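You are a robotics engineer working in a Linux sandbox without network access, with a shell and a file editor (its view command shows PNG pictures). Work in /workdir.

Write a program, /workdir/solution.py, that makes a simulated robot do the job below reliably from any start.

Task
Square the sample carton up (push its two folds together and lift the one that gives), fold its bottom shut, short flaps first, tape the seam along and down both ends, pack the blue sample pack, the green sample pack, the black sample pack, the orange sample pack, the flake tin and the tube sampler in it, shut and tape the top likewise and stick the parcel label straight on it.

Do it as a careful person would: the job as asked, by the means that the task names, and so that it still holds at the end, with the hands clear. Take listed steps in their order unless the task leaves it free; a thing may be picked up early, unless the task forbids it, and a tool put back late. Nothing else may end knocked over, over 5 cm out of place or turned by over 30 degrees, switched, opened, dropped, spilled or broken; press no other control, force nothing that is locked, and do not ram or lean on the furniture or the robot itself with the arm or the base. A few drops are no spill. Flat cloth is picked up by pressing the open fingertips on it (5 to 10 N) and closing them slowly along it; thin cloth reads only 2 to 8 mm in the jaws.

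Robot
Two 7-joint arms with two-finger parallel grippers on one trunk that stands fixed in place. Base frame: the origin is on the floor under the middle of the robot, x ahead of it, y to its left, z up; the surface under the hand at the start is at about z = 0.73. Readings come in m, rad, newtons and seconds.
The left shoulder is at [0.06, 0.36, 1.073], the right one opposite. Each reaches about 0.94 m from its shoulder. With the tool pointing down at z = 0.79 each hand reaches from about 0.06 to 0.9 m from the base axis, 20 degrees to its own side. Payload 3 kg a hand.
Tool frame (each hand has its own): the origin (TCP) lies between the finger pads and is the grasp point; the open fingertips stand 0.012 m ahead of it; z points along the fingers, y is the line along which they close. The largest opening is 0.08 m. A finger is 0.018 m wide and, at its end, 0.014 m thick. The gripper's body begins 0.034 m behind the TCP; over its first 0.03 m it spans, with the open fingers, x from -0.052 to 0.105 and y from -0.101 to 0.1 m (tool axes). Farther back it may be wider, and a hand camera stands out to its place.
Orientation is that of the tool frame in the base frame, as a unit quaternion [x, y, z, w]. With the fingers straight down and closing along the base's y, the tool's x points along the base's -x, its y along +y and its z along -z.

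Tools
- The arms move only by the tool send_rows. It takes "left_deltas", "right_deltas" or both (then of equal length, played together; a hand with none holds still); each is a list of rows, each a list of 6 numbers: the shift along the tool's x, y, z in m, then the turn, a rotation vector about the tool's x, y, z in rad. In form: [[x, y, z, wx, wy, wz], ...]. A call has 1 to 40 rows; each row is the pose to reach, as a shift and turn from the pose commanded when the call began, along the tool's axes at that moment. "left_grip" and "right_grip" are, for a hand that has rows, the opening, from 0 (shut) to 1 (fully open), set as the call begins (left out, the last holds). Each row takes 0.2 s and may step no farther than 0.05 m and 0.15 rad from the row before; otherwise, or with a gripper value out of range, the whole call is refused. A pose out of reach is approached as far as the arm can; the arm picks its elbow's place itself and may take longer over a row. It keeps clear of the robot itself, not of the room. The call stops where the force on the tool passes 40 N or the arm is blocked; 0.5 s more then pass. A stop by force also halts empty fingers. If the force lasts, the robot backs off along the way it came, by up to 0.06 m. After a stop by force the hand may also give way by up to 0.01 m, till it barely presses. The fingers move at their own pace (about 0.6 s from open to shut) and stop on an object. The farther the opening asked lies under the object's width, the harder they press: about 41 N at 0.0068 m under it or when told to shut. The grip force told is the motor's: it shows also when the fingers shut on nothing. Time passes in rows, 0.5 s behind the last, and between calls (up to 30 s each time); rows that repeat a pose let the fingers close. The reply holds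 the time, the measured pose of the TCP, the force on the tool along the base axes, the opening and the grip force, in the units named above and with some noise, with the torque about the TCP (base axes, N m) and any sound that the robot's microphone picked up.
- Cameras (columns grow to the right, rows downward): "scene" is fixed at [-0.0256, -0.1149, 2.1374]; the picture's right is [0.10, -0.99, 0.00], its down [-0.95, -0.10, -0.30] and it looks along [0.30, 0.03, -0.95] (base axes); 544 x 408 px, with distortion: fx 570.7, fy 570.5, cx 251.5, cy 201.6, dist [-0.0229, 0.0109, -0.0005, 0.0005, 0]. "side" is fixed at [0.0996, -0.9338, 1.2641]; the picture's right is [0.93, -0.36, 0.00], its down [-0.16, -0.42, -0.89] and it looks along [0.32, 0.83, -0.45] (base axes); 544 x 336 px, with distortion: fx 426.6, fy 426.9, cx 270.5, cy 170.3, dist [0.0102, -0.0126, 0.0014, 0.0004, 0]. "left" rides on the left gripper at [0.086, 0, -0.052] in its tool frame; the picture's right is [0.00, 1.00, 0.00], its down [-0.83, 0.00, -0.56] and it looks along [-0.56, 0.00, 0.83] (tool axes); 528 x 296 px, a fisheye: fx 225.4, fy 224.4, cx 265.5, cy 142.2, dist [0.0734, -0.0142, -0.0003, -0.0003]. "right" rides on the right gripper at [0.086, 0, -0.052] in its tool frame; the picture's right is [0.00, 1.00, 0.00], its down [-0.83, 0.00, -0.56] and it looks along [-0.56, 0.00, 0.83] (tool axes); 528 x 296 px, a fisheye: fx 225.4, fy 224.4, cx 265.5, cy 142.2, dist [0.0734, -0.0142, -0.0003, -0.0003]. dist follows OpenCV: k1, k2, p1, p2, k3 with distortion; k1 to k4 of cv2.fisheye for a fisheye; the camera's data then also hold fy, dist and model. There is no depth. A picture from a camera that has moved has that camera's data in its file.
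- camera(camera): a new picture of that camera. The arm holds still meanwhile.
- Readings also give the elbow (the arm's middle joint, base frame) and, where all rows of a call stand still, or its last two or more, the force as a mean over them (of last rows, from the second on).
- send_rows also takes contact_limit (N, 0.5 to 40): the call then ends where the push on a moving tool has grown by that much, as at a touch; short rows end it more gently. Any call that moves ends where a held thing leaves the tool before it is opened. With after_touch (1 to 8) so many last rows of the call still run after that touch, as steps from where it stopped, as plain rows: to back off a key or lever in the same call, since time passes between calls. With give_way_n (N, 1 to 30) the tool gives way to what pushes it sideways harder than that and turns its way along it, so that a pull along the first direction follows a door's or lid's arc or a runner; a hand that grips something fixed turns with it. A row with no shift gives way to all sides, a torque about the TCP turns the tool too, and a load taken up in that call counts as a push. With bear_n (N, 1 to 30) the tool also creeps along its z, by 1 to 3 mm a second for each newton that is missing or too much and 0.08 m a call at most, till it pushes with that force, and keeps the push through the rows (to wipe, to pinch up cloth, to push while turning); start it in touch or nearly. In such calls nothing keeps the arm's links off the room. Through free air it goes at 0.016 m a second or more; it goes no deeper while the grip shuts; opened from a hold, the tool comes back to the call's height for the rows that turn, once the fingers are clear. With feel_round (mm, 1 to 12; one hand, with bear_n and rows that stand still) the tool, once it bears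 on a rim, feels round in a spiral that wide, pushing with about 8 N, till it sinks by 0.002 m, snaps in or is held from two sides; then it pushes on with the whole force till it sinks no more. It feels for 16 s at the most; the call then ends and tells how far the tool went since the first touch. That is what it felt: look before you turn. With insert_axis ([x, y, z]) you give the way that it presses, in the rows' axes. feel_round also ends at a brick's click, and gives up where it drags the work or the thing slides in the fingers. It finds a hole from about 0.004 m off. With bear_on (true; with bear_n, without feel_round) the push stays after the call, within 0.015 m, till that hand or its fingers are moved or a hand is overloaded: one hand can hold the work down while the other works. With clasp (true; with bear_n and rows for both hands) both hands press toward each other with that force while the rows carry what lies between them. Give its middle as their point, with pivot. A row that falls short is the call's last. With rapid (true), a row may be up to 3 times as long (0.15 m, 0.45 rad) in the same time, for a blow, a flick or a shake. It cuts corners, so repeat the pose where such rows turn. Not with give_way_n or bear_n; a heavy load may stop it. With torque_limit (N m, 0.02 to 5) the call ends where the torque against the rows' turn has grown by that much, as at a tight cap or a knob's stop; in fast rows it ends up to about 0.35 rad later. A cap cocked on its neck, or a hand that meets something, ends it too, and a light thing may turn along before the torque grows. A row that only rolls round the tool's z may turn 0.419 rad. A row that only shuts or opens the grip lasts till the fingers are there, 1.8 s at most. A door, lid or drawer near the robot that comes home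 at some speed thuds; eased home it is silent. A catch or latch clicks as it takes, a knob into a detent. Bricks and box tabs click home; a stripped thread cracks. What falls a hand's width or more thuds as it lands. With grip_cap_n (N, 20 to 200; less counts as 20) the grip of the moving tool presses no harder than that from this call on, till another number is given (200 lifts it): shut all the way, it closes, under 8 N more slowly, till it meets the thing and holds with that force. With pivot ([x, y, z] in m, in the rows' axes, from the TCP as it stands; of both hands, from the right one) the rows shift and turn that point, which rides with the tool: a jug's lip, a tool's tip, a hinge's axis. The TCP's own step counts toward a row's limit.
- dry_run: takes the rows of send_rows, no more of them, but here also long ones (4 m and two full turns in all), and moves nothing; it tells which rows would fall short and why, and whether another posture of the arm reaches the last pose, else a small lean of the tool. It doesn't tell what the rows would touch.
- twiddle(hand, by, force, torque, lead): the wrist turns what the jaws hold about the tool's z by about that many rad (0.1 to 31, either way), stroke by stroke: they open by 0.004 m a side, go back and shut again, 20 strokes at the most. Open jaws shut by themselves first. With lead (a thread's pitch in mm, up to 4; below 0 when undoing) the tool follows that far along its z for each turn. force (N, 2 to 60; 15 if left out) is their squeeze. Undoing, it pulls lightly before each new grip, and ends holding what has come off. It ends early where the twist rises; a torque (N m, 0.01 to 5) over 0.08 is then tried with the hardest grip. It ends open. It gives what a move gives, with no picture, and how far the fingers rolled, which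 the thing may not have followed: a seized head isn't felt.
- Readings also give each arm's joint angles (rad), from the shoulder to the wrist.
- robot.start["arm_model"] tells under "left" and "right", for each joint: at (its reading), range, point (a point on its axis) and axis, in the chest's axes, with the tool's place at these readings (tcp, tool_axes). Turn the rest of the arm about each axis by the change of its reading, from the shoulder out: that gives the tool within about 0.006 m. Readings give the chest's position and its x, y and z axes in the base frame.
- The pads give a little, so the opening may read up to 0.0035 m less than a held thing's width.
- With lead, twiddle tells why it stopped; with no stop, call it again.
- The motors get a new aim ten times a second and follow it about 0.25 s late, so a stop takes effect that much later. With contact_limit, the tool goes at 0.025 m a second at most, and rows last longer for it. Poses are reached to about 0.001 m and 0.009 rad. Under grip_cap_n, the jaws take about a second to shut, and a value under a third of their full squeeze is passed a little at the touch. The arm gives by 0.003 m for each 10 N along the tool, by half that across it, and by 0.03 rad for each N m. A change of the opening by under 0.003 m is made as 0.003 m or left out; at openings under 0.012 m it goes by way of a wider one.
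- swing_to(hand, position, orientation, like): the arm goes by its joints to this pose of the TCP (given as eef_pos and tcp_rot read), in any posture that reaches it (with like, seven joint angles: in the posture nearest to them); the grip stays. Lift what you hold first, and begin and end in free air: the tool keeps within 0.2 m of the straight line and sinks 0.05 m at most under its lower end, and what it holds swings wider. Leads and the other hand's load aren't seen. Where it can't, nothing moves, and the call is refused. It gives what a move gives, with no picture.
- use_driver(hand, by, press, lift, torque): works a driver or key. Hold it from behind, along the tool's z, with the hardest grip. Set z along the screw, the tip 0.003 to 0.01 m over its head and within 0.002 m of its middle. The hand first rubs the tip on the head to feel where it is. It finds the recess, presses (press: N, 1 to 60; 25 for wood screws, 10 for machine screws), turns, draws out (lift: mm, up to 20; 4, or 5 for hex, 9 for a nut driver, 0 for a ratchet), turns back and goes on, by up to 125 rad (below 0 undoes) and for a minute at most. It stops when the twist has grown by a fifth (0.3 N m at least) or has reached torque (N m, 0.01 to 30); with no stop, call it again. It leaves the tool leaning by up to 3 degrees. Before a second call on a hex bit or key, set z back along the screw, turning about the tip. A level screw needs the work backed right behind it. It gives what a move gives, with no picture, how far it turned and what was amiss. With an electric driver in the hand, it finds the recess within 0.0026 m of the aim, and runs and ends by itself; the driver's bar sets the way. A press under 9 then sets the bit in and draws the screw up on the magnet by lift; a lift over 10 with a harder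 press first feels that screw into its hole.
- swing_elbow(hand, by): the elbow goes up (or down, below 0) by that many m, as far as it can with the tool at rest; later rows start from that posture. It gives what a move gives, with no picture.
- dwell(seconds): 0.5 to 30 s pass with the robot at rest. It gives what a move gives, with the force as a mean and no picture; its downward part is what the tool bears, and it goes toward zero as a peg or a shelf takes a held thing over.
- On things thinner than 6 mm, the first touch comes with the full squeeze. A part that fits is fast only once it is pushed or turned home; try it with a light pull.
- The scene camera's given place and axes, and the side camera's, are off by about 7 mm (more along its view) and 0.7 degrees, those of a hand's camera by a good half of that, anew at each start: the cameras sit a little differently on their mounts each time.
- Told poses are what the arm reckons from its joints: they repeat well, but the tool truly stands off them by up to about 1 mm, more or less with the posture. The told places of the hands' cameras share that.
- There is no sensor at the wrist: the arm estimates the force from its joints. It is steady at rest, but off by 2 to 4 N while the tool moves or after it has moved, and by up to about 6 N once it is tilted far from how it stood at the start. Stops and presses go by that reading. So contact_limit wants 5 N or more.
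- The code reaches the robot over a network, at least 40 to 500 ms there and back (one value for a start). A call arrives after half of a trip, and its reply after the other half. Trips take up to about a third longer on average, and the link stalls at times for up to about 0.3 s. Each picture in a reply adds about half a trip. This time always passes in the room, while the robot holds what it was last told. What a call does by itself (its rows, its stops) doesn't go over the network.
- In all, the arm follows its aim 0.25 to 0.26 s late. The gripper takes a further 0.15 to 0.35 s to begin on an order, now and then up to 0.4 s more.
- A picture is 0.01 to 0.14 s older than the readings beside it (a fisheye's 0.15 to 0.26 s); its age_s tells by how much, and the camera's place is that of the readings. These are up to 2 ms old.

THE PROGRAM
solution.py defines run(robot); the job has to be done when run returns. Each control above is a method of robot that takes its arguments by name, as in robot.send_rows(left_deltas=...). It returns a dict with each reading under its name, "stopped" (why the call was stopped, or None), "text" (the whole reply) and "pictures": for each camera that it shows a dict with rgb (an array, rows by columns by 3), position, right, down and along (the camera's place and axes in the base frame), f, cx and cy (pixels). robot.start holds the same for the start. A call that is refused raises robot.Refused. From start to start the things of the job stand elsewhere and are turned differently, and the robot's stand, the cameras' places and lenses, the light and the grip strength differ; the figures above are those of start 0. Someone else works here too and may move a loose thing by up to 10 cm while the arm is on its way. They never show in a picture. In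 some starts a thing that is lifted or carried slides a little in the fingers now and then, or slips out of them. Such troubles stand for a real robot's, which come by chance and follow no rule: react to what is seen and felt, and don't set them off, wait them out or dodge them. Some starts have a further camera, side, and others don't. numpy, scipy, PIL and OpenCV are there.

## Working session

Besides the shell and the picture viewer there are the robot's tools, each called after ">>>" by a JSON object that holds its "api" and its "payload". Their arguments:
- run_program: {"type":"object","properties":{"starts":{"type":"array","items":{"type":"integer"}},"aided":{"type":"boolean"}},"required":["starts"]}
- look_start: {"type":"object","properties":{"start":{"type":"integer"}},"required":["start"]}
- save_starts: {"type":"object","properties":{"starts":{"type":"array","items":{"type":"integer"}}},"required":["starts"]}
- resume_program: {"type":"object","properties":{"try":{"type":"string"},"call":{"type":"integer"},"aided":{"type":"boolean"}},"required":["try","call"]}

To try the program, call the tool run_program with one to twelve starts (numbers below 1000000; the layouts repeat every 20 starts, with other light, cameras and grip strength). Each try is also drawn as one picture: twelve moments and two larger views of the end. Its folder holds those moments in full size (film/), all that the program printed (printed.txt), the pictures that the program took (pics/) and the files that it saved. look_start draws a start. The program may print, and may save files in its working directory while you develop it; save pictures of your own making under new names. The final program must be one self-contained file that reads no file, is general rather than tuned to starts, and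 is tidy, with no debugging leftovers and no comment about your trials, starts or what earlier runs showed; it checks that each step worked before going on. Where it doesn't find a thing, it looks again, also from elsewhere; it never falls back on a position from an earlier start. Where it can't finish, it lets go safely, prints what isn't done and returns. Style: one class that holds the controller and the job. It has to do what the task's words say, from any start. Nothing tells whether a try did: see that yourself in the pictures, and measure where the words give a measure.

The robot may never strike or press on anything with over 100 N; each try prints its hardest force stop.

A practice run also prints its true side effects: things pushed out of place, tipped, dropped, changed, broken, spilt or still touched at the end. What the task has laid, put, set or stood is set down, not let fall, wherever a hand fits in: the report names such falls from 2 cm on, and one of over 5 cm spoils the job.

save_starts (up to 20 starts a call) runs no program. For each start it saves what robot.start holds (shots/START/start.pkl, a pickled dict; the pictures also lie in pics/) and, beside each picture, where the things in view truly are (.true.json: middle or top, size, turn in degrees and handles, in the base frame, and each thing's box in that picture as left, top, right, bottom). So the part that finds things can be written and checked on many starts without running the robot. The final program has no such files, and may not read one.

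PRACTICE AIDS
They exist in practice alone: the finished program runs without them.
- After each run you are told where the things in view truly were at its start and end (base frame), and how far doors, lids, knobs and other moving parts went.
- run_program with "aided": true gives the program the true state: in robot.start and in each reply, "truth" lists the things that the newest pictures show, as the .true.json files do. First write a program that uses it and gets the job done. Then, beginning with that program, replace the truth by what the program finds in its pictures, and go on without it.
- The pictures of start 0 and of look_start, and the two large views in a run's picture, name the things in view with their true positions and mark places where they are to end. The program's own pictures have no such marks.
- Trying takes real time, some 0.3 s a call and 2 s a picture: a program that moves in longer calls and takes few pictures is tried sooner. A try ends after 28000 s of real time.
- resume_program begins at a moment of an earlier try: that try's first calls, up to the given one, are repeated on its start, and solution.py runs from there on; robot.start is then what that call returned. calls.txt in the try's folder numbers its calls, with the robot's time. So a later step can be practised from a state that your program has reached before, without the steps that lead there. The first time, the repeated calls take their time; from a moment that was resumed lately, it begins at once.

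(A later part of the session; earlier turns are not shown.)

>>> {"api": "run_program", "payload": {"starts": [102,105,107,114,115,104,103,108,109,113,117,118], "aided": true}}

```text
start 102: the program ran to its end; ended at 1304 s after 603 calls; force stops 0; side effects: none; picture: runs/084_start102/film.png
truly, at the start (base frame, m): sample carton middle [0.38, 0.0, 0.732], turned -90.0 degrees; sample pack middle [0.266, 0.194, 0.752], turned 2.0 degrees; sample carton inside top [0.335, 0.0, 0.813], turned -90.0 degrees; sample pack middle [0.354, 0.197, 0.752], turned 2.0 degrees; sample pack middle [0.442, 0.201, 0.752], turned 2.0 degrees; sample pack middle [0.53, 0.204, 0.752], turned 2.0 degrees; flake tin middle [0.313, 0.318, 0.753], turned -88.0 degrees; tube sampler middle [0.463, 0.324, 0.757], turned -88.0 degrees; parcel label middle [0.447, -0.512, 0.805], turned -93.0 degrees; sample carton back top flap middle [0.471, -0.16, 0.741], turned to 0.0 degrees (shut 90.0, open 0.0); sample carton front top flap middle [0.471, 0.0, 0.732], turned to 0.0 degrees (shut 90.0, open 0.0); sample carton left top flap middle [0.467, 0.035, 0.738], turned to 0.0 degrees (shut 90.0, open 0.0); sample carton back wall middle [0.38, -0.16, 0.741], turned to 178.0 degrees (shut 90.0, open 0.0); sample carton left wall middle [0.38, 0.035, 0.738], turned to 2.0 degrees (shut 90.0, open 0.0); sample board middle [0.396, 0.251, 0.735], turned -88.0 degrees; sample carton back bottom flap middle [0.289, -0.16, 0.741], turned to 0.0 degrees (shut 90.0, open 0.0)
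truly, at the end (base frame, m): sample carton middle [0.366, 0.01, 0.782], turned 33.0 degrees; sample pack middle [0.368, -0.086, 0.749], turned -147.0 degrees; sample carton inside top [0.411, -0.058, 0.738], turned 33.0 degrees; sample pack middle [0.447, -0.036, 0.749], turned -147.0 degrees; sample pack middle [0.366, -0.087, 0.772], turned 33.0 degrees; sample pack middle [0.441, -0.035, 0.771], turned 34.0 degrees; flake tin middle [0.371, -0.079, 0.795], turned -147.0 degrees; tube sampler middle [0.442, -0.037, 0.799], turned -146.0 degrees; parcel label middle [0.428, -0.087, 0.835], turned 124.0 degrees; sample carton front top flap middle [0.389, -0.024, 0.833], turned to 90.2 degrees (shut 90.0, open 0.0); sample carton back top flap middle [0.432, -0.094, 0.833], turned to 90.1 degrees (shut 90.0, open 0.0); sample carton left top flap middle [0.347, -0.101, 0.829], turned to 89.9 degrees (shut 90.0, open 0.0); sample carton right top flap middle [0.474, -0.017, 0.829], turned to 89.9 degrees (shut 90.0, open 0.0); sample carton back wall middle [0.454, -0.128, 0.782], turned to 89.4 degrees (shut 90.0, open 0.0); sample carton left wall middle [0.313, -0.123, 0.782], turned to 90.6 degrees (shut 90.0, open 0.0); sample carton right wall middle [0.508, 0.005, 0.782], turned to 90.6 degrees (shut 90.0, open 0.0)
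truly, parts that move: sample carton back top flap turns from 90 (shut) to 0 (open) degrees: 0 at the start, -102.9 to 90.5 on the way, 90.1 at the end; sample carton front top flap turns from 90 (shut) to 0 (open) degrees: 0 at the start, -102.7 to 90.3 on the way, 90.2 at the end; sample carton left top flap turns from 90 (shut) to 0 (open) degrees: 0 at the start, -99.1 to 93 on the way, 89.9 at the end; sample carton back wall turns from 90 (shut) to 0 (open) degrees: 178 at the start, 45 to 178 on the way, 89.4 at the end; sample carton left wall turns from 90 (shut) to 0 (open) degrees: 2 at the start, 2 to 135.1 on the way, 90.6 at the end; sample carton back bottom flap turns from 90 (shut) to 0 (open) degrees: 0 at the start, -104.2 to 90.3 on the way, 90 at the end; sample carton left bottom flap turns from 90 (shut) to 0 (open) degrees: 0 at the start, 0 to 133.8 on the way, 89.7 at the end; sample carton right bottom flap turns from 90 (shut) to 0 (open) degrees: -0 at the start, -0.1 to 132.6 on the way, 89.7 at the end
done: call 603 t=1304

start 105: the program ran to its end; ended at 1443 s after 561 calls; force stops 0; side effects: none; picture: runs/084_start105/film.png
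truly, at the start (base frame, m): sample carton middle [0.396, -0.05, 0.732], turned -84.0 degrees; sample pack middle [0.249, 0.154, 0.752], turned 2.0 degrees; sample carton inside top [0.352, -0.055, 0.813], turned -84.0 degrees; sample pack middle [0.337, 0.157, 0.752], turned 2.0 degrees; sample pack middle [0.425, 0.16, 0.752], turned 2.0 degrees; sample pack middle [0.513, 0.163, 0.752], turned 2.0 degrees; flake tin middle [0.297, 0.278, 0.753], turned -88.0 degrees; tube sampler middle [0.447, 0.283, 0.757], turned -88.0 degrees; parcel label middle [0.43, -0.56, 0.805], turned -88.0 degrees; sample board middle [0.379, 0.211, 0.735], turned -88.0 degrees; carton leaflet middle [0.697, -0.02, 0.863], turned -87.0 degrees; muslin middle [0.563, 0.44, 0.752], its own corners [[0.57, 0.476, 0.731], [0.663, 0.472, 0.75], [0.499, 0.44, 0.772], [0.429, 0.456, 0.735]], 20% lying open; sample carton back top flap middle [0.504, -0.199, 0.741], turned to 0.0 degrees (shut 90.0, open 0.0); sample carton back wall middle [0.413, -0.209, 0.741], turned to 178.0 degrees (shut 90.0, open 0.0); sample carton right wall middle [0.416, -0.244, 0.735], turned to 2.0 degrees (shut 90.0, open 0.0); sample carton front top flap middle [0.487, -0.04, 0.732], turned to 0.0 degrees (shut 90.0, open 0.0)
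truly, at the end (base frame, m): sample carton middle [0.343, 0.019, 0.782], turned 33.0 degrees; sample pack middle [0.429, -0.016, 0.749], turned 36.0 degrees; sample carton inside top [0.388, -0.049, 0.738], turned 33.0 degrees; sample pack middle [0.356, -0.074, 0.749], turned 35.0 degrees; sample pack middle [0.43, -0.016, 0.772], turned 36.0 degrees; sample pack middle [0.354, -0.069, 0.771], turned 34.0 degrees; flake tin middle [0.424, -0.026, 0.795], turned -146.0 degrees; tube sampler middle [0.354, -0.07, 0.799], turned -146.0 degrees; parcel label middle [0.405, -0.077, 0.835], turned 124.0 degrees; sample carton left top flap middle [0.325, -0.091, 0.829], turned to 89.9 degrees (shut 90.0, open 0.0); sample carton front top flap middle [0.365, -0.015, 0.833], turned to 90.2 degrees (shut 90.0, open 0.0); sample carton back top flap middle [0.411, -0.083, 0.833], turned to 90.1 degrees (shut 90.0, open 0.0); sample carton right top flap middle [0.452, -0.007, 0.829], turned to 89.9 degrees (shut 90.0, open 0.0); sample carton left wall middle [0.291, -0.113, 0.782], turned to 89.7 degrees (shut 90.0, open 0.0); sample carton back wall middle [0.434, -0.117, 0.782], turned to 90.3 degrees (shut 90.0, open 0.0); sample carton right wall middle [0.486, 0.016, 0.782], turned to 89.7 degrees (shut 90.0, open 0.0)
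truly, parts that move: sample carton back top flap turns from 90 (shut) to 0 (open) degrees: 0 at the start, -102.9 to 90.6 on the way, 90.1 at the end; sample carton back wall turns from 90 (shut) to 0 (open) degrees: 178 at the start, 45 to 178 on the way, 90.3 at the end; sample carton right wall turns from 90 (shut) to 0 (open) degrees: 2 at the start, 2 to 135 on the way, 89.7 at the end; sample carton front top flap turns from 90 (shut) to 0 (open) degrees: 0 at the start, -103 to 90.3 on the way, 90.2 at the end; sample carton left wall turns from 90 (shut) to 0 (open) degrees: 2 at the start, 2 to 135 on the way, 89.7 at the end; sample carton left top flap turns from 90 (shut) to 0 (open) degrees: 0 at the start, -100.6 to 94.5 on the way, 89.9 at the end; sample carton right bottom flap turns from 90 (shut) to 0 (open) degrees: -0 at the start, -0 to 133.6 on the way, 89.7 at the end; sample carton back bottom flap turns from 90 (shut) to 0 (open) degrees: 0 at the start, -105.1 to 90.3 on the way, 90 at the end
Trouble in squaring the carton up: something lies beside a fold
Trouble in taping the bottom: the tape gun was not caught
Trouble in packing the black sample pack: the black sample pack was not found outside the carton
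Trouble in packing the black sample pack: the black sample pack was not found outside the carton
done: call 561 t=1441

start 107: the program ran to its end; ended at 850 s after 403 calls; force stops 1, the hardest at 40 N; side effects: none; picture: runs/084_start107/film.png
truly, at the start (base frame, m): sample carton middle [0.489, 0.108, 0.732], turned -92.0 degrees; sample pack middle [0.313, 0.303, 0.752], turned 0.0 degrees; sample carton inside top [0.445, 0.109, 0.813], turned -92.0 degrees; sample pack middle [0.401, 0.303, 0.752], turned 0.0 degrees; sample pack middle [0.489, 0.303, 0.752], turned 0.0 degrees; sample pack middle [0.577, 0.303, 0.752], turned 0.0 degrees; flake tin middle [0.365, 0.425, 0.753], turned -90.0 degrees; tube sampler middle [0.515, 0.425, 0.757], turned -90.0 degrees; parcel label middle [0.508, -0.407, 0.805], turned -93.0 degrees; carton leaflet middle [0.751, -0.001, 0.863], turned -92.0 degrees; sample carton back top flap middle [0.575, -0.055, 0.741], turned to 0.0 degrees (shut 90.0, open 0.0); sample carton back wall middle [0.484, -0.052, 0.741], turned to 178.0 degrees (shut 90.0, open 0.0); sample carton front top flap middle [0.581, 0.104, 0.732], turned to 0.0 degrees (shut 90.0, open 0.0); sample board middle [0.445, 0.355, 0.735], turned -90.0 degrees; sample carton left top flap middle [0.578, 0.14, 0.738], turned to 0.0 degrees (shut 90.0, open 0.0); sample carton left wall middle [0.491, 0.143, 0.738], turned to 2.0 degrees (shut 90.0, open 0.0)
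truly, at the end (base frame, m): sample carton middle [0.387, -0.017, 0.782], turned 78.0 degrees; sample pack middle [0.477, 0.023, 0.749], turned 80.0 degrees; sample carton inside top [0.467, -0.034, 0.738], turned 78.0 degrees; sample pack middle [0.458, -0.065, 0.748], turned 79.0 degrees; sample pack middle [0.473, 0.008, 0.772], turned 80.0 degrees; sample pack middle [0.577, 0.303, 0.752], turned 0.0 degrees; flake tin middle [0.365, 0.426, 0.753], turned -90.0 degrees; tube sampler middle [0.515, 0.425, 0.757], turned -90.0 degrees; parcel label middle [0.508, -0.407, 0.805], turned -93.0 degrees; sample carton front top flap middle [0.353, -0.01, 0.854], turned to -58.7 degrees (shut 90.0, open 0.0); sample carton back top flap middle [0.582, -0.056, 0.854], turned to -58.9 degrees (shut 90.0, open 0.0); sample carton right top flap middle [0.497, 0.113, 0.854], turned to -53.1 degrees (shut 90.0, open 0.0); sample carton left top flap middle [0.438, -0.18, 0.853], turned to -53.7 degrees (shut 90.0, open 0.0); sample carton back wall middle [0.548, -0.049, 0.782], turned to 90.8 degrees (shut 90.0, open 0.0); sample carton right wall middle [0.491, 0.081, 0.782], turned to 89.2 degrees (shut 90.0, open 0.0); sample carton left wall middle [0.444, -0.147, 0.782], turned to 89.2 degrees (shut 90.0, open 0.0)
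truly, parts that move: sample carton back top flap turns from 90 (shut) to 0 (open) degrees: 0 at the start, -102.4 to 2.2 on the way, -58.9 at the end; sample carton back wall turns from 90 (shut) to 0 (open) degrees: 178 at the start, 45 to 178 on the way, 90.8 at the end; sample carton front top flap turns from 90 (shut) to 0 (open) degrees: 0 at the start, -102.8 to 1.5 on the way, -58.7 at the end; sample carton left top flap turns from 90 (shut) to 0 (open) degrees: 0 at the start, -99.4 to 0 on the way, -53.7 at the end; sample carton left wall turns from 90 (shut) to 0 (open) degrees: 2 at the start, 2 to 135 on the way, 89.2 at the end; sample carton left bottom flap turns from 90 (shut) to 0 (open) degrees: 0 at the start, 0 to 134.7 on the way, 89.8 at the end; sample carton right bottom flap turns from 90 (shut) to 0 (open) degrees: -0 at the start, -0 to 133.4 on the way, 89.8 at the end; sample carton front bottom flap turns from 90 (shut) to 0 (open) degrees: 0 at the start, -104.9 to 90.3 on the way, 90.1 at the end
Trouble in squaring the carton up: stopped in row 3 (right hand): the force on the tool passed its limit at 40 N (the readings are from after the stop); the commanded pose is now the measured one
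Trouble in packing the black sample pack: the black sample pack was not found outside the carton
Trouble in packing the black sample pack: the black sample pack was not found outside the carton
Trouble in packing the black sample pack: the black sample pack was not found outside the carton
FAILED 12 packing the black sample pack call 403

start 114: the program ran to its end; ended at 1212 s after 583 calls; force stops 3, the hardest at 40 N; side effects: none; picture: runs/084_start114/film.png
truly, at the start (base frame, m): sample carton middle [0.43, 0.05, 0.732], turned -90.0 degrees; sample pack middle [0.299, 0.241, 0.752], turned 2.0 degrees; sample carton inside top [0.385, 0.05, 0.813], turned -90.0 degrees; sample pack middle [0.387, 0.244, 0.752], turned 2.0 degrees; sample pack middle [0.474, 0.247, 0.752], turned 2.0 degrees; sample pack middle [0.562, 0.25, 0.752], turned 2.0 degrees; flake tin middle [0.346, 0.365, 0.753], turned -88.0 degrees; tube sampler middle [0.496, 0.37, 0.757], turned -88.0 degrees; parcel label middle [0.454, -0.454, 0.805], turned -89.0 degrees; carton leaflet middle [0.771, 0.033, 0.863], turned -97.0 degrees; sample carton back top flap middle [0.521, -0.11, 0.741], turned to 0.0 degrees (shut 90.0, open 0.0); sample carton front top flap middle [0.521, 0.05, 0.732], turned to 0.0 degrees (shut 90.0, open 0.0); sample carton left top flap middle [0.517, 0.085, 0.738], turned to 0.0 degrees (shut 90.0, open 0.0); sample board middle [0.429, 0.298, 0.735], turned -88.0 degrees; sample carton back wall middle [0.43, -0.11, 0.741], turned to 178.0 degrees (shut 90.0, open 0.0); sample carton left wall middle [0.43, 0.085, 0.738], turned to 2.0 degrees (shut 90.0, open 0.0)
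truly, at the end (base frame, m): sample carton middle [0.357, 0.05, 0.782], turned 38.0 degrees; sample pack middle [0.449, 0.018, 0.749], turned 41.0 degrees; sample carton inside top [0.408, -0.015, 0.738], turned 38.0 degrees; sample pack middle [0.375, -0.036, 0.748], turned 39.0 degrees; sample pack middle [0.448, 0.018, 0.772], turned 37.0 degrees; sample pack middle [0.373, -0.04, 0.772], turned 38.0 degrees; flake tin middle [0.442, 0.017, 0.795], turned -142.0 degrees; tube sampler middle [0.38, -0.033, 0.799], turned -142.0 degrees; parcel label middle [0.433, -0.051, 0.835], turned -52.0 degrees; sample carton left top flap middle [0.348, -0.062, 0.829], turned to 89.9 degrees (shut 90.0, open 0.0); sample carton front top flap middle [0.382, 0.018, 0.833], turned to 90.2 degrees (shut 90.0, open 0.0); sample carton back top flap middle [0.433, -0.047, 0.833], turned to 90.2 degrees (shut 90.0, open 0.0); sample carton right top flap middle [0.468, 0.032, 0.829], turned to 89.9 degrees (shut 90.0, open 0.0); sample carton left wall middle [0.316, -0.087, 0.782], turned to 89.8 degrees (shut 90.0, open 0.0); sample carton back wall middle [0.459, -0.079, 0.782], turned to 90.2 degrees (shut 90.0, open 0.0); sample carton right wall middle [0.5, 0.058, 0.782], turned to 89.8 degrees (shut 90.0, open 0.0)
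truly, parts that move: sample carton back top flap turns from 90 (shut) to 0 (open) degrees: 0 at the start, -103.9 to 90.8 on the way, 90.2 at the end; sample carton front top flap turns from 90 (shut) to 0 (open) degrees: 0 at the start, -102.2 to 90.3 on the way, 90.2 at the end; sample carton left top flap turns from 90 (shut) to 0 (open) degrees: 0 at the start, -99.9 to 98.2 on the way, 89.9 at the end; sample carton back wall turns from 90 (shut) to 0 (open) degrees: 178 at the start, 45 to 178 on the way, 90.2 at the end; sample carton left wall turns from 90 (shut) to 0 (open) degrees: 2 at the start, 2 to 135 on the way, 89.8 at the end; sample carton left bottom flap turns from 90 (shut) to 0 (open) degrees: 0 at the start, -0.4 to 133.1 on the way, 89.7 at the end; sample carton right wall turns from 90 (shut) to 0 (open) degrees: 2 at the start, 2 to 135 on the way, 89.8 at the end; sample carton right bottom flap turns from 90 (shut) to 0 (open) degrees: -0 at the start, -0 to 133.2 on the way, 89.7 at the end
Trouble in squaring the carton up: something lies beside a fold
Trouble in squaring the carton up: stopped in row 2 (left hand): the force on the tool passed its limit at 40 N (the readings are from after the stop); the commanded pose is now the measured one
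Trouble in taping the bottom: the tape gun was not caught
Trouble in packing the flake tin: stopped in row 6 (left hand): the held thing left the tool; the commanded pose is now the measured one
done: call 583 t=1211

start 115: the program ran to its end; ended at 1168 s after 510 calls; force stops 0; side effects: none; picture: runs/084_start115/film.png
truly, at the start (base frame, m): sample carton middle [0.494, 0.11, 0.732], turned -89.0 degrees; sample pack middle [0.361, 0.308, 0.752], turned -2.0 degrees; sample carton inside top [0.449, 0.109, 0.813], turned -89.0 degrees; sample pack middle [0.449, 0.305, 0.752], turned -2.0 degrees; sample pack middle [0.537, 0.303, 0.752], turned -2.0 degrees; sample pack middle [0.625, 0.3, 0.752], turned -2.0 degrees; flake tin middle [0.417, 0.428, 0.753], turned -92.0 degrees; tube sampler middle [0.567, 0.424, 0.757], turned -92.0 degrees; parcel label middle [0.498, -0.411, 0.805], turned -91.0 degrees; sample carton back wall middle [0.495, -0.05, 0.741], turned to 178.0 degrees (shut 90.0, open 0.0); sample carton back bottom flap middle [0.404, -0.051, 0.741], turned to 0.0 degrees (shut 90.0, open 0.0); sample carton right bottom flap middle [0.408, -0.086, 0.735], turned to -0.0 degrees (shut 90.0, open 0.0); sample carton back top flap middle [0.587, -0.049, 0.741], turned to 0.0 degrees (shut 90.0, open 0.0); red tape gun middle [0.504, -0.238, 0.759], turned -4.0 degrees; sample carton front bottom flap middle [0.402, 0.109, 0.732], turned to 0.0 degrees (shut 90.0, open 0.0); sample carton left wall middle [0.493, 0.145, 0.738], turned to 2.0 degrees (shut 90.0, open 0.0)
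truly, at the end (base frame, m): sample carton middle [0.441, 0.122, 0.782], turned 20.0 degrees; sample pack middle [0.521, 0.064, 0.749], turned 21.0 degrees; sample carton inside top [0.469, 0.045, 0.738], turned 20.0 degrees; sample pack middle [0.431, 0.033, 0.749], turned 20.0 degrees; sample pack middle [0.513, 0.065, 0.772], turned 22.0 degrees; sample pack middle [0.429, 0.034, 0.772], turned 20.0 degrees; flake tin middle [0.514, 0.065, 0.795], turned -160.0 degrees; tube sampler middle [0.432, 0.036, 0.799], turned -160.0 degrees; parcel label middle [0.48, 0.016, 0.835], turned 111.0 degrees; sample carton front top flap middle [0.455, 0.084, 0.833], turned to 90.2 degrees (shut 90.0, open 0.0); sample carton left top flap middle [0.398, 0.019, 0.829], turned to 89.9 degrees (shut 90.0, open 0.0); sample carton back top flap middle [0.484, 0.007, 0.833], turned to 90.1 degrees (shut 90.0, open 0.0); sample carton right top flap middle [0.541, 0.072, 0.829], turned to 89.9 degrees (shut 90.0, open 0.0); sample carton left wall middle [0.36, 0.005, 0.782], turned to 89.8 degrees (shut 90.0, open 0.0); sample carton back wall middle [0.498, -0.031, 0.782], turned to 90.2 degrees (shut 90.0, open 0.0); sample carton left bottom flap middle [0.398, 0.019, 0.735], turned to 89.7 degrees (shut 90.0, open 0.0)
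truly, parts that move: sample carton back wall turns from 90 (shut) to 0 (open) degrees: 178 at the start, 45 to 178 on the way, 90.2 at the end; sample carton back bottom flap turns from 90 (shut) to 0 (open) degrees: 0 at the start, -103.6 to 90.3 on the way, 90 at the end; sample carton right bottom flap turns from 90 (shut) to 0 (open) degrees: -0 at the start, -0 to 131.3 on the way, 89.7 at the end; sample carton back top flap turns from 90 (shut) to 0 (open) degrees: 0 at the start, -103.3 to 90.3 on the way, 90.1 at the end; sample carton front bottom flap turns from 90 (shut) to 0 (open) degrees: 0 at the start, -104.9 to 90.3 on the way, 90 at the end; sample carton left wall turns from 90 (shut) to 0 (open) degrees: 2 at the start, 2 to 135 on the way, 89.8 at the end; sample carton left bottom flap turns from 90 (shut) to 0 (open) degrees: 0 at the start, 0 to 134.1 on the way, 89.7 at the end; sample carton left top flap turns from 90 (shut) to 0 (open) degrees: 0 at the start, -99.8 to 98.2 on the way, 89.9 at the end
done: call 510 t=1167

start 104: the program ran to its end; ended at 1354 s after 585 calls; force stops 1, the hardest at 40 N; side effects: sample pack was let fall 3 cm into its place; sample pack was let fall 3 cm into its place; picture: runs/084_start104/film.png
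truly, at the start (base frame, m): sample pack middle [0.309, 0.193, 0.752], turned 3.0 degrees; sample carton inside top [0.518, -0.081, 0.813], turned 178.0 degrees; sample pack middle [0.396, 0.198, 0.752], turned 3.0 degrees; sample pack middle [0.484, 0.203, 0.752], turned 3.0 degrees; sample pack middle [0.572, 0.207, 0.752], turned 3.0 degrees; flake tin middle [0.354, 0.317, 0.753], turned -87.0 degrees; tube sampler middle [0.503, 0.326, 0.757], turned -87.0 degrees; parcel label middle [0.439, -0.508, 0.805], turned -93.0 degrees; sample carton left top flap middle [0.548, -0.214, 0.738], turned to 0.0 degrees (shut 90.0, open 0.0); sample carton left wall middle [0.551, -0.126, 0.738], turned to 2.0 degrees (shut 90.0, open 0.0); sample carton front top flap middle [0.513, -0.216, 0.732], turned to 0.0 degrees (shut 90.0, open 0.0); sample board middle [0.437, 0.252, 0.735], turned -87.0 degrees; red tape gun middle [0.418, -0.323, 0.759], turned 2.0 degrees; sample carton left bottom flap middle [0.554, -0.039, 0.738], turned to 0.0 degrees (shut 90.0, open 0.0); muslin middle [0.613, 0.49, 0.752], its own corners [[0.62, 0.526, 0.731], [0.713, 0.522, 0.75], [0.549, 0.49, 0.772], [0.479, 0.506, 0.735]], 20% lying open; sample carton front bottom flap middle [0.52, -0.034, 0.732], turned to 0.0 degrees (shut 90.0, open 0.0)
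truly, at the end (base frame, m): sample carton middle [0.422, -0.013, 0.782], turned 30.0 degrees; sample pack middle [0.484, -0.041, 0.748], turned 34.0 degrees; sample carton inside top [0.463, -0.084, 0.738], turned 30.0 degrees; sample pack middle [0.435, -0.096, 0.748], turned 30.0 degrees; sample pack middle [0.51, -0.055, 0.772], turned 31.0 degrees; sample pack middle [0.441, -0.094, 0.77], turned 31.0 degrees; flake tin middle [0.503, -0.058, 0.795], turned -149.0 degrees; tube sampler middle [0.45, -0.088, 0.797], turned -149.0 degrees; parcel label middle [0.494, -0.119, 0.835], turned -59.0 degrees; sample carton left top flap middle [0.397, -0.122, 0.829], turned to 89.9 degrees (shut 90.0, open 0.0); sample carton front top flap middle [0.442, -0.049, 0.833], turned to 90.2 degrees (shut 90.0, open 0.0); sample carton back top flap middle [0.485, -0.119, 0.833], turned to 90.2 degrees (shut 90.0, open 0.0); sample carton right top flap middle [0.53, -0.046, 0.829], turned to 89.9 degrees (shut 90.0, open 0.0); sample carton left wall middle [0.362, -0.143, 0.782], turned to 89.4 degrees (shut 90.0, open 0.0); sample carton back wall middle [0.505, -0.155, 0.782], turned to 90.5 degrees (shut 90.0, open 0.0); sample carton left bottom flap middle [0.397, -0.122, 0.735], turned to 89.7 degrees (shut 90.0, open 0.0)
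truly, parts that move: sample carton left top flap turns from 90 (shut) to 0 (open) degrees: 0 at the start, -100.2 to 99.3 on the way, 89.9 at the end; sample carton left wall turns from 90 (shut) to 0 (open) degrees: 2 at the start, 2 to 135 on the way, 89.4 at the end; sample carton front top flap turns from 90 (shut) to 0 (open) degrees: 0 at the start, -103.1 to 90.3 on the way, 90.2 at the end; sample carton left bottom flap turns from 90 (shut) to 0 (open) degrees: 0 at the start, 0 to 132.3 on the way, 89.7 at the end; sample carton front bottom flap turns from 90 (shut) to 0 (open) degrees: 0 at the start, -105 to 90.3 on the way, 90 at the end; sample carton back bottom flap turns from 90 (shut) to 0 (open) degrees: 0 at the start, -102.9 to 90.3 on the way, 90 at the end; sample carton back top flap turns from 90 (shut) to 0 (open) degrees: 0 at the start, -100.1 to 90.9 on the way, 90.2 at the end; sample carton right bottom flap turns from 90 (shut) to 0 (open) degrees: -0 at the start, -0.1 to 134.7 on the way, 89.7 at the end
Trouble in standing it up: the carton has been moved
Trouble in taping the bottom: the tape gun was not caught
Trouble in turning the carton over: the carton has been moved
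Trouble in packing the flake tin: stopped in row 4 (left hand): the held thing left the tool; the commanded pose is now the measured one
done: call 585 t=1353

start 103: the program ran to its end; ended at 1045 s after 502 calls; force stops 1, the hardest at 40 N; side effects: wj label is still touched; picture: runs/084_start103/film.png
truly, at the start (base frame, m): sample carton middle [0.492, 0.034, 0.732], turned -91.0 degrees; sample pack middle [0.345, 0.264, 0.752], turned -3.0 degrees; sample carton inside top [0.447, 0.034, 0.813], turned -91.0 degrees; sample pack middle [0.433, 0.26, 0.752], turned -3.0 degrees; sample pack middle [0.521, 0.256, 0.752], turned -3.0 degrees; sample pack middle [0.609, 0.252, 0.752], turned -3.0 degrees; flake tin middle [0.403, 0.383, 0.753], turned -93.0 degrees; tube sampler middle [0.552, 0.376, 0.757], turned -93.0 degrees; parcel label middle [0.504, -0.466, 0.805], turned -87.0 degrees; sample board middle [0.479, 0.31, 0.735], turned -93.0 degrees; sample carton back top flap middle [0.582, -0.127, 0.741], turned to 0.0 degrees (shut 90.0, open 0.0); sample carton front top flap middle [0.583, 0.033, 0.732], turned to 0.0 degrees (shut 90.0, open 0.0); sample carton left top flap middle [0.58, 0.068, 0.738], turned to 0.0 degrees (shut 90.0, open 0.0); sample carton back wall middle [0.491, -0.126, 0.741], turned to 178.0 degrees (shut 90.0, open 0.0); sample carton left wall middle [0.492, 0.069, 0.738], turned to 2.0 degrees (shut 90.0, open 0.0); sample carton back bottom flap middle [0.399, -0.125, 0.741], turned to 0.0 degrees (shut 90.0, open 0.0)
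truly, at the end (base frame, m): sample carton middle [0.516, 0.074, 0.782], turned -9.0 degrees; sample pack middle [0.555, -0.013, 0.749], turned -8.0 degrees; sample pack middle [0.463, -0.001, 0.749], turned -9.0 degrees; sample pack middle [0.555, -0.015, 0.772], turned -9.0 degrees; sample pack middle [0.461, 0.0, 0.772], turned -9.0 degrees; flake tin middle [0.544, -0.013, 0.795], turned 170.0 degrees; tube sampler middle [0.463, 0.002, 0.8], turned 171.0 degrees; parcel label middle [0.47, -0.142, 0.986], turned 84.0 degrees; sample carton back top flap middle [0.497, -0.047, 0.833], turned to 90.2 degrees (shut 90.0, open 0.0); sample carton front top flap middle [0.51, 0.034, 0.833], turned to 90.3 degrees (shut 90.0, open 0.0); sample carton left top flap middle [0.428, 0.005, 0.829], turned to 90.0 degrees (shut 90.0, open 0.0); sample carton back wall middle [0.491, -0.088, 0.782], turned to 90.1 degrees (shut 90.0, open 0.0); sample carton right top flap middle [0.579, -0.019, 0.829], turned to 90.0 degrees (shut 90.0, open 0.0); sample carton left wall middle [0.388, 0.011, 0.782], turned to 89.9 degrees (shut 90.0, open 0.0); sample carton back bottom flap middle [0.497, -0.047, 0.732], turned to 90.0 degrees (shut 90.0, open 0.0); sample carton left bottom flap middle [0.428, 0.005, 0.735], turned to 89.7 degrees (shut 90.0, open 0.0)
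truly, parts that move: sample carton back top flap turns from 90 (shut) to 0 (open) degrees: 0 at the start, -101.8 to 90.9 on the way, 90.2 at the end; sample carton front top flap turns from 90 (shut) to 0 (open) degrees: 0 at the start, -102.3 to 90.3 on the way, 90.3 at the end; sample carton left top flap turns from 90 (shut) to 0 (open) degrees: 0 at the start, -98.8 to 99.2 on the way, 90 at the end; sample carton back wall turns from 90 (shut) to 0 (open) degrees: 178 at the start, 45 to 178 on the way, 90.1 at the end; sample carton left wall turns from 90 (shut) to 0 (open) degrees: 2 at the start, 2 to 135 on the way, 89.9 at the end; sample carton back bottom flap turns from 90 (shut) to 0 (open) degrees: 0 at the start, -102.3 to 90.3 on the way, 90 at the end; sample carton left bottom flap turns from 90 (shut) to 0 (open) degrees: 0 at the start, 0 to 132.2 on the way, 89.7 at the end; sample carton right wall turns from 90 (shut) to 0 (open) degrees: 2 at the start, 2 to 135 on the way, 89.9 at the end
Trouble in packing the flake tin: stopped in row 6 (left hand): the held thing left the tool; the commanded pose is now the measured one
Trouble in laying the label on: stopped in row 1 (right hand): the force on the tool passed its limit at 40 N (the readings are from after the stop); the commanded pose is now the measured one
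Trouble in laying the label on: the label was not found
Trouble in laying the label on: the label was not found
Trouble in laying the label on: the label was not found
FAILED 18 laying the label on call 502

start 108: the program ran to its end; ended at 1275 s after 504 calls; force stops 0; side effects: none; picture: runs/084_start108/film.png
truly, at the start (base frame, m): sample carton middle [0.394, -0.003, 0.732], turned -78.0 degrees; sample pack middle [0.248, 0.223, 0.752], turned -1.0 degrees; sample carton inside top [0.351, -0.013, 0.813], turned -78.0 degrees; sample pack middle [0.336, 0.221, 0.752], turned -1.0 degrees; sample pack middle [0.424, 0.219, 0.752], turned -1.0 degrees; sample pack middle [0.512, 0.217, 0.752], turned -1.0 degrees; flake tin middle [0.303, 0.344, 0.753], turned -91.0 degrees; tube sampler middle [0.453, 0.34, 0.757], turned -91.0 degrees; parcel label middle [0.431, -0.507, 0.805], turned -92.0 degrees; carton leaflet middle [0.725, 0.002, 0.863], turned -77.0 degrees; sample carton back top flap middle [0.517, -0.141, 0.741], turned to 0.0 degrees (shut 90.0, open 0.0); muslin middle [0.563, 0.49, 0.752], its own corners [[0.57, 0.526, 0.731], [0.663, 0.522, 0.75], [0.499, 0.49, 0.772], [0.429, 0.506, 0.735]], 20% lying open; sample carton back wall middle [0.427, -0.16, 0.741], turned to 178.0 degrees (shut 90.0, open 0.0); sample carton front top flap middle [0.484, 0.015, 0.732], turned to 0.0 degrees (shut 90.0, open 0.0); sample carton left top flap middle [0.473, 0.049, 0.738], turned to 0.0 degrees (shut 90.0, open 0.0); sample board middle [0.381, 0.272, 0.735], turned -91.0 degrees
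truly, at the end (base frame, m): sample carton middle [0.353, 0.005, 0.782], turned 36.0 degrees; sample pack middle [0.445, -0.025, 0.749], turned 39.0 degrees; sample carton inside top [0.401, -0.062, 0.738], turned 36.0 degrees; sample pack middle [0.372, -0.078, 0.748], turned 36.0 degrees; sample pack middle [0.445, -0.03, 0.772], turned 35.0 degrees; sample pack middle [0.381, -0.074, 0.77], turned 36.0 degrees; flake tin middle [0.434, -0.03, 0.795], turned -145.0 degrees; tube sampler middle [0.388, -0.069, 0.797], turned -145.0 degrees; parcel label middle [0.427, -0.091, 0.835], turned -54.0 degrees; sample carton back top flap middle [0.425, -0.095, 0.833], turned to 90.1 degrees (shut 90.0, open 0.0); sample carton front top flap middle [0.377, -0.028, 0.833], turned to 90.2 degrees (shut 90.0, open 0.0); sample carton left top flap middle [0.339, -0.106, 0.829], turned to 89.9 degrees (shut 90.0, open 0.0); sample carton right top flap middle [0.463, -0.018, 0.829], turned to 89.9 degrees (shut 90.0, open 0.0); sample carton back wall middle [0.449, -0.128, 0.782], turned to 90.2 degrees (shut 90.0, open 0.0); sample carton left wall middle [0.306, -0.13, 0.782], turned to 89.8 degrees (shut 90.0, open 0.0); sample carton right wall middle [0.496, 0.006, 0.782], turned to 89.8 degrees (shut 90.0, open 0.0)
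truly, parts that move: sample carton back top flap turns from 90 (shut) to 0 (open) degrees: 0 at the start, -101.6 to 90.9 on the way, 90.1 at the end; sample carton back wall turns from 90 (shut) to 0 (open) degrees: 178 at the start, 45 to 178 on the way, 90.2 at the end; sample carton front top flap turns from 90 (shut) to 0 (open) degrees: 0 at the start, -103.6 to 90.3 on the way, 90.2 at the end; sample carton left top flap turns from 90 (shut) to 0 (open) degrees: 0 at the start, -99.1 to 99.3 on the way, 89.9 at the end; sample carton left wall turns from 90 (shut) to 0 (open) degrees: 2 at the start, 2 to 135 on the way, 89.8 at the end; sample carton back bottom flap turns from 90 (shut) to 0 (open) degrees: 0 at the start, -103.6 to 90.3 on the way, 90 at the end; sample carton left bottom flap turns from 90 (shut) to 0 (open) degrees: 0 at the start, 0 to 132.6 on the way, 89.8 at the end; sample carton front bottom flap turns from 90 (shut) to 0 (open) degrees: 0 at the start, -104.6 to 90.3 on the way, 90 at the end
done: call 504 t=1273

start 109: the program ran to its end; ended at 1090 s after 502 calls; force stops 1, the hardest at 42 N; side effects: none; picture: runs/084_start109/film.png
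truly, at the start (base frame, m): sample carton middle [0.627, 0.044, 0.732], turned -91.0 degrees; sample pack middle [0.517, 0.25, 0.752], turned 1.0 degrees; sample carton inside top [0.582, 0.044, 0.813], turned -91.0 degrees; sample pack middle [0.605, 0.252, 0.752], turned 1.0 degrees; sample pack middle [0.693, 0.253, 0.752], turned 1.0 degrees; sample pack middle [0.781, 0.255, 0.752], turned 1.0 degrees; flake tin middle [0.567, 0.373, 0.753], turned -89.0 degrees; tube sampler middle [0.717, 0.376, 0.757], turned -89.0 degrees; parcel label middle [0.656, -0.461, 0.805], turned -94.0 degrees; sample carton back bottom flap middle [0.533, -0.115, 0.741], turned to 0.0 degrees (shut 90.0, open 0.0); sample carton back wall middle [0.625, -0.116, 0.741], turned to 178.0 degrees (shut 90.0, open 0.0); sample carton back top flap middle [0.716, -0.117, 0.741], turned to 0.0 degrees (shut 90.0, open 0.0); red tape gun middle [0.673, -0.291, 0.759], turned -6.0 degrees; sample carton front bottom flap middle [0.535, 0.045, 0.732], turned to 0.0 degrees (shut 90.0, open 0.0); sample carton left bottom flap middle [0.54, 0.08, 0.738], turned to 0.0 degrees (shut 90.0, open 0.0); sample carton left wall middle [0.627, 0.079, 0.738], turned to 2.0 degrees (shut 90.0, open 0.0)
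truly, at the end (base frame, m): sample carton middle [0.541, 0.018, 0.782], turned 23.0 degrees; sample pack middle [0.621, -0.035, 0.749], turned 23.0 degrees; sample carton inside top [0.573, -0.057, 0.738], turned 23.0 degrees; sample pack middle [0.536, -0.072, 0.749], turned 22.0 degrees; sample pack middle [0.618, -0.039, 0.772], turned 23.0 degrees; sample pack middle [0.531, -0.074, 0.772], turned 23.0 degrees; flake tin middle [0.607, -0.039, 0.795], turned -158.0 degrees; tube sampler middle [0.53, -0.071, 0.8], turned -157.0 degrees; parcel label middle [0.589, -0.094, 0.835], turned -67.0 degrees; sample carton front top flap middle [0.557, -0.019, 0.833], turned to 90.2 degrees (shut 90.0, open 0.0); sample carton left top flap middle [0.503, -0.086, 0.829], turned to 89.9 degrees (shut 90.0, open 0.0); sample carton back top flap middle [0.59, -0.095, 0.833], turned to 90.1 degrees (shut 90.0, open 0.0); sample carton right top flap middle [0.644, -0.028, 0.829], turned to 89.9 degrees (shut 90.0, open 0.0); sample carton left wall middle [0.466, -0.102, 0.782], turned to 89.4 degrees (shut 90.0, open 0.0); sample carton back wall middle [0.606, -0.132, 0.782], turned to 90.6 degrees (shut 90.0, open 0.0); sample carton left bottom flap middle [0.503, -0.086, 0.735], turned to 89.7 degrees (shut 90.0, open 0.0)
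truly, parts that move: sample carton back bottom flap turns from 90 (shut) to 0 (open) degrees: 0 at the start, -102.7 to 90.3 on the way, 90 at the end; sample carton back wall turns from 90 (shut) to 0 (open) degrees: 178 at the start, 45 to 178 on the way, 90.6 at the end; sample carton back top flap turns from 90 (shut) to 0 (open) degrees: 0 at the start, -102.2 to 90.7 on the way, 90.1 at the end; sample carton front bottom flap turns from 90 (shut) to 0 (open) degrees: 0 at the start, -104.1 to 90.3 on the way, 90 at the end; sample carton left bottom flap turns from 90 (shut) to 0 (open) degrees: 0 at the start, 0 to 132.9 on the way, 89.7 at the end; sample carton left wall turns from 90 (shut) to 0 (open) degrees: 2 at the start, 2 to 135 on the way, 89.4 at the end; sample carton right bottom flap turns from 90 (shut) to 0 (open) degrees: -0 at the start, -0 to 132.9 on the way, 89.7 at the end; sample carton right wall turns from 90 (shut) to 0 (open) degrees: 2 at the start, 2 to 135.1 on the way, 89.4 at the end
Trouble in squaring the carton up: stopped in row 3 (left hand): the force on the tool passed its limit at 42 N (the readings are from after the stop); the commanded pose is now the measured one
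done: call 502 t=1090

start 113: the program ran to its end; ended at 1433 s after 611 calls; force stops 1, the hardest at 40 N; side effects: none; picture: runs/084_start113/film.png
truly, at the start (base frame, m): sample carton middle [0.479, 0.118, 0.732], turned -85.0 degrees; sample pack middle [0.366, 0.325, 0.752], turned -2.0 degrees; sample carton inside top [0.435, 0.114, 0.813], turned -85.0 degrees; sample pack middle [0.454, 0.322, 0.752], turned -2.0 degrees; sample pack middle [0.542, 0.318, 0.752], turned -2.0 degrees; sample pack middle [0.63, 0.315, 0.752], turned -2.0 degrees; flake tin middle [0.423, 0.445, 0.753], turned -92.0 degrees; tube sampler middle [0.573, 0.439, 0.757], turned -92.0 degrees; parcel label middle [0.5, -0.42, 0.805], turned -90.0 degrees; sample board middle [0.5, 0.372, 0.735], turned -92.0 degrees; muslin middle [0.663, 0.59, 0.752], its own corners [[0.67, 0.626, 0.731], [0.763, 0.622, 0.75], [0.599, 0.59, 0.772], [0.529, 0.606, 0.735]], 20% lying open; sample carton back wall middle [0.494, -0.041, 0.741], turned to 178.0 degrees (shut 90.0, open 0.0); sample carton back bottom flap middle [0.403, -0.049, 0.741], turned to 0.0 degrees (shut 90.0, open 0.0); sample carton back top flap middle [0.585, -0.033, 0.741], turned to 0.0 degrees (shut 90.0, open 0.0); sample carton left wall middle [0.476, 0.153, 0.738], turned to 2.0 degrees (shut 90.0, open 0.0); sample carton front bottom flap middle [0.388, 0.11, 0.732], turned to 0.0 degrees (shut 90.0, open 0.0)
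truly, at the end (base frame, m): sample carton middle [0.281, 0.046, 0.782], turned 6.0 degrees; sample pack middle [0.343, -0.027, 0.749], turned 9.0 degrees; sample carton inside top [0.29, -0.036, 0.738], turned 6.0 degrees; sample pack middle [0.249, -0.036, 0.748], turned 6.0 degrees; sample pack middle [0.341, -0.027, 0.772], turned 6.0 degrees; sample pack middle [0.247, -0.037, 0.771], turned 6.0 degrees; flake tin middle [0.333, -0.03, 0.795], turned -174.0 degrees; tube sampler middle [0.247, -0.036, 0.799], turned -174.0 degrees; parcel label middle [0.5, -0.42, 0.805], turned -90.0 degrees; sample carton right top flap middle [0.366, -0.027, 0.831], turned to 86.7 degrees (shut 90.0, open 0.0); sample carton back top flap middle [0.303, -0.149, 0.857], turned to -53.5 degrees (shut 90.0, open 0.0); red tape gun middle [0.483, -0.237, 0.759], turned 1.0 degrees; sample carton right wall middle [0.406, -0.023, 0.782], turned to 89.8 degrees (shut 90.0, open 0.0); carton leaflet middle [0.803, 0.048, 0.863], turned -92.0 degrees; sample carton front top flap middle [0.284, 0.017, 0.861], turned to 46.0 degrees (shut 90.0, open 0.0); sample carton back wall middle [0.299, -0.117, 0.782], turned to 90.2 degrees (shut 90.0, open 0.0)
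truly, parts that move: sample carton back wall turns from 90 (shut) to 0 (open) degrees: 178 at the start, 45 to 178 on the way, 90.2 at the end; sample carton back bottom flap turns from 90 (shut) to 0 (open) degrees: 0 at the start, -103.3 to 90.3 on the way, 90 at the end; sample carton back top flap turns from 90 (shut) to 0 (open) degrees: 0 at the start, -102 to 1 on the way, -53.5 at the end; sample carton left wall turns from 90 (shut) to 0 (open) degrees: 2 at the start, 2 to 135 on the way, 89.8 at the end; sample carton front bottom flap turns from 90 (shut) to 0 (open) degrees: 0 at the start, -103.2 to 90.3 on the way, 90 at the end; sample carton left bottom flap turns from 90 (shut) to 0 (open) degrees: 0 at the start, -0.1 to 133 on the way, 89.7 at the end; sample carton left top flap turns from 90 (shut) to 0 (open) degrees: 0 at the start, -100 to 98.4 on the way, 86.9 at the end; sample carton right bottom flap turns from 90 (shut) to 0 (open) degrees: -0 at the start, -0 to 133.8 on the way, 89.7 at the end
Trouble in squaring the carton up: stopped in row 2 (right hand): the force on the tool passed its limit at 40 N (the readings are from after the stop); the commanded pose is now the measured one
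Trouble in shutting the top: stopped in row 10 (left hand): the arm was blocked (hand on something outside); the commanded pose is now the measured one
Trouble in taping the top: the carton was not under the hand
Trouble in taping the top: the roller did not meet the carton
Trouble in taping the top: stopped in row 5 (right hand): the held thing left the tool; the commanded pose is now the measured one
Trouble in taping the top: the roller did not meet the carton
FAILED 17 taping the top call 611

start 117: the program ran to its end; ended at 1779 s after 783 calls; force stops 4, the hardest at 42 N; side effects: none; picture: runs/084_start117/film.png
truly, at the start (base frame, m): sample carton middle [0.611, 0.047, 0.732], turned -71.0 degrees; sample pack middle [0.509, 0.255, 0.752], turned 2.0 degrees; sample carton inside top [0.569, 0.032, 0.813], turned -71.0 degrees; sample pack middle [0.597, 0.258, 0.752], turned 2.0 degrees; sample pack middle [0.685, 0.262, 0.752], turned 2.0 degrees; sample pack middle [0.772, 0.265, 0.752], turned 2.0 degrees; flake tin middle [0.556, 0.379, 0.753], turned -88.0 degrees; tube sampler middle [0.705, 0.385, 0.757], turned -88.0 degrees; parcel label middle [0.68, -0.464, 0.805], turned -91.0 degrees; sample carton front bottom flap middle [0.525, 0.017, 0.732], turned to 0.0 degrees (shut 90.0, open 0.0); sample carton back bottom flap middle [0.577, -0.134, 0.741], turned to 0.0 degrees (shut 90.0, open 0.0); sample carton left bottom flap middle [0.517, 0.051, 0.738], turned to 0.0 degrees (shut 90.0, open 0.0); sample carton right bottom flap middle [0.592, -0.166, 0.735], turned to -0.0 degrees (shut 90.0, open 0.0); sample carton back wall middle [0.663, -0.105, 0.741], turned to 178.0 degrees (shut 90.0, open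 0.0); sample carton left wall middle [0.6, 0.08, 0.738], turned to 2.0 degrees (shut 90.0, open 0.0); sample board middle [0.638, 0.312, 0.735], turned -88.0 degrees
truly, at the end (base frame, m): sample carton middle [0.642, -0.158, 0.782], turned -165.0 degrees; sample pack middle [0.683, -0.059, 0.749], turned 18.0 degrees; sample carton inside top [0.62, -0.079, 0.738], turned -165.0 degrees; sample pack middle [0.588, -0.087, 0.748], turned 16.0 degrees; sample pack middle [0.673, -0.062, 0.772], turned 17.0 degrees; sample pack middle [0.601, -0.086, 0.77], turned 16.0 degrees; flake tin middle [0.664, -0.062, 0.795], turned -164.0 degrees; tube sampler middle [0.61, -0.083, 0.797], turned -164.0 degrees; parcel label middle [0.68, -0.464, 0.805], turned -91.0 degrees; sample carton front top flap middle [0.634, -0.13, 0.861], turned to 46.4 degrees (shut 90.0, open 0.0); sample carton back top flap middle [0.588, 0.033, 0.854], turned to -59.1 degrees (shut 90.0, open 0.0); sample carton left top flap middle [0.693, -0.059, 0.831], turned to 87.2 degrees (shut 90.0, open 0.0); sample carton right top flap middle [0.546, -0.099, 0.832], turned to 86.4 degrees (shut 90.0, open 0.0); sample carton back wall middle [0.597, 0.0, 0.782], turned to 90.5 degrees (shut 90.0, open 0.0); sample carton left wall middle [0.732, -0.048, 0.782], turned to 89.5 degrees (shut 90.0, open 0.0); red tape gun middle [0.7, -0.278, 0.759], turned 0.0 degrees
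truly, parts that move: sample carton front bottom flap turns from 90 (shut) to 0 (open) degrees: 0 at the start, -103.8 to 90.3 on the way, 90 at the end; sample carton back bottom flap turns from 90 (shut) to 0 (open) degrees: 0 at the start, -105.4 to 90.3 on the way, 90 at the end; sample carton left bottom flap turns from 90 (shut) to 0 (open) degrees: 0 at the start, 0 to 134.7 on the way, 89.7 at the end; sample carton right bottom flap turns from 90 (shut) to 0 (open) degrees: -0 at the start, -0 to 132.2 on the way, 89.7 at the end; sample carton back wall turns from 90 (shut) to 0 (open) degrees: 178 at the start, 45 to 178 on the way, 90.5 at the end; sample carton left wall turns from 90 (shut) to 0 (open) degrees: 2 at the start, 2 to 135 on the way, 89.5 at the end; sample carton left top flap turns from 90 (shut) to 0 (open) degrees: 0 at the start, -98.3 to 105.6 on the way, 87.2 at the end; sample carton front top flap turns from 90 (shut) to 0 (open) degrees: 0 at the start, -101.1 to 90.3 on the way, 46.4 at the end
Trouble in squaring the carton up: stopped in row 3 (left hand): the force on the tool passed its limit at 42 N (the readings are from after the stop); the commanded pose is now the measured one
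Trouble in squaring the carton up: stopped in row 2 (left hand): the force on the tool passed its limit at 42 N (the readings are from after the stop); the commanded pose is now the measured one
Trouble in squaring the carton up: stopped in row 2 (left hand): the force on the tool passed its limit at 42 N (the readings are from after the stop); the commanded pose is now the measured one
Trouble in shutting the top: stopped in row 5 (right hand): the force on the tool passed its limit at 40 N (the readings are from after the stop); the commanded pose is now the measured one
Trouble in taping the top: the carton was not found
Trouble in taping the top: the carton was not found
Trouble in taping the top: the carton has been moved
Trouble in taping the top: the carton was not found
CRASH SystemExit('too many troubles') [('attempt', 2000), ('attempt', 1967), ('back_off', 2004)]
FAILED 17 taping the top call 783

start 118: the program ran to its end; ended at 1356 s after 803 calls; force stops 0; side effects: none; picture: runs/084_start118/film.png
truly, at the start (base frame, m): sample carton middle [0.58, 0.1, 0.732], turned -90.0 degrees; sample pack middle [0.466, 0.293, 0.752], turned 5.0 degrees; sample carton inside top [0.535, 0.1, 0.813], turned -90.0 degrees; sample pack middle [0.553, 0.3, 0.752], turned 5.0 degrees; sample pack middle [0.641, 0.307, 0.752], turned 5.0 degrees; sample pack middle [0.729, 0.314, 0.752], turned 5.0 degrees; flake tin middle [0.508, 0.418, 0.753], turned -85.0 degrees; tube sampler middle [0.657, 0.43, 0.757], turned -85.0 degrees; parcel label middle [0.61, -0.413, 0.805], turned -85.0 degrees; sample carton back bottom flap middle [0.489, -0.06, 0.741], turned to 0.0 degrees (shut 90.0, open 0.0); sample board middle [0.593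, 0.355, 0.735], turned -85.0 degrees; sample carton right bottom flap middle [0.493, -0.095, 0.735], turned to -0.0 degrees (shut 90.0, open 0.0); sample carton back wall middle [0.58, -0.06, 0.741], turned to 178.0 degrees (shut 90.0, open 0.0); sample carton front bottom flap middle [0.489, 0.1, 0.732], turned to 0.0 degrees (shut 90.0, open 0.0); sample carton back top flap middle [0.671, -0.06, 0.741], turned to 0.0 degrees (shut 90.0, open 0.0); sample carton left bottom flap middle [0.493, 0.135, 0.738], turned to 0.0 degrees (shut 90.0, open 0.0)
truly, at the end (base frame, m): sample carton middle [0.54, 0.069, 0.782], turned -10.0 degrees; sample pack middle [0.578, -0.018, 0.749], turned -9.0 degrees; sample carton inside top [0.525, -0.012, 0.738], turned -10.0 degrees; sample pack middle [0.487, -0.004, 0.749], turned -10.0 degrees; sample pack middle [0.578, -0.017, 0.772], turned -11.0 degrees; sample pack middle [0.485, -0.002, 0.772], turned -10.0 degrees; flake tin middle [0.57, -0.02, 0.795], turned 169.0 degrees; tube sampler middle [0.481, -0.002, 0.8], turned 170.0 degrees; parcel label middle [0.61, -0.413, 0.805], turned -85.0 degrees; sample carton back top flap middle [0.516, -0.063, 0.86], turned to 48.0 degrees (shut 90.0, open 0.0); sample carton front top flap middle [0.534, 0.04, 0.861], turned to 47.0 degrees (shut 90.0, open 0.0); sample carton left top flap middle [0.45, 0.002, 0.831], turned to 87.0 degrees (shut 90.0, open 0.0); sample carton back wall middle [0.511, -0.092, 0.782], turned to 90.2 degrees (shut 90.0, open 0.0); sample carton right top flap middle [0.6, -0.025, 0.831], turned to 87.0 degrees (shut 90.0, open 0.0); sample carton left wall middle [0.41, 0.009, 0.782], turned to 89.8 degrees (shut 90.0, open 0.0); sample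 carton left bottom flap middle [0.45, 0.002, 0.735], turned to 89.7 degrees (shut 90.0, open 0.0)
truly, parts that move: sample carton back bottom flap turns from 90 (shut) to 0 (open) degrees: 0 at the start, -104 to 90.3 on the way, 90 at the end; sample carton right bottom flap turns from 90 (shut) to 0 (open) degrees: -0 at the start, -0 to 132.5 on the way, 89.7 at the end; sample carton back wall turns from 90 (shut) to 0 (open) degrees: 178 at the start, 45 to 178 on the way, 90.2 at the end; sample carton front bottom flap turns from 90 (shut) to 0 (open) degrees: 0 at the start, -104.3 to 90.3 on the way, 90 at the end; sample carton back top flap turns from 90 (shut) to 0 (open) degrees: 0 at the start, -101.4 to 90.8 on the way, 48 at the end; sample carton left bottom flap turns from 90 (shut) to 0 (open) degrees: 0 at the start, 0 to 133.8 on the way, 89.7 at the end; sample carton left wall turns from 90 (shut) to 0 (open) degrees: 2 at the start, 2 to 135 on the way, 89.8 at the end; sample carton right wall turns from 90 (shut) to 0 (open) degrees: 2 at the start, 2 to 135 on the way, 89.8 at the end
Trouble in taping the bottom: stopped in row 14 (right hand): the held thing left the tool; the commanded pose is now the measured one
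Trouble in turning the carton over: the carton has been moved
Trouble in taping the top: the tape gun was not found
Trouble in taping the top: the tape gun was not found
Trouble in taping the top: the tape gun was not found
Trouble in taping the top: the tape gun was not found
FAILED 17 taping the top call 803
```

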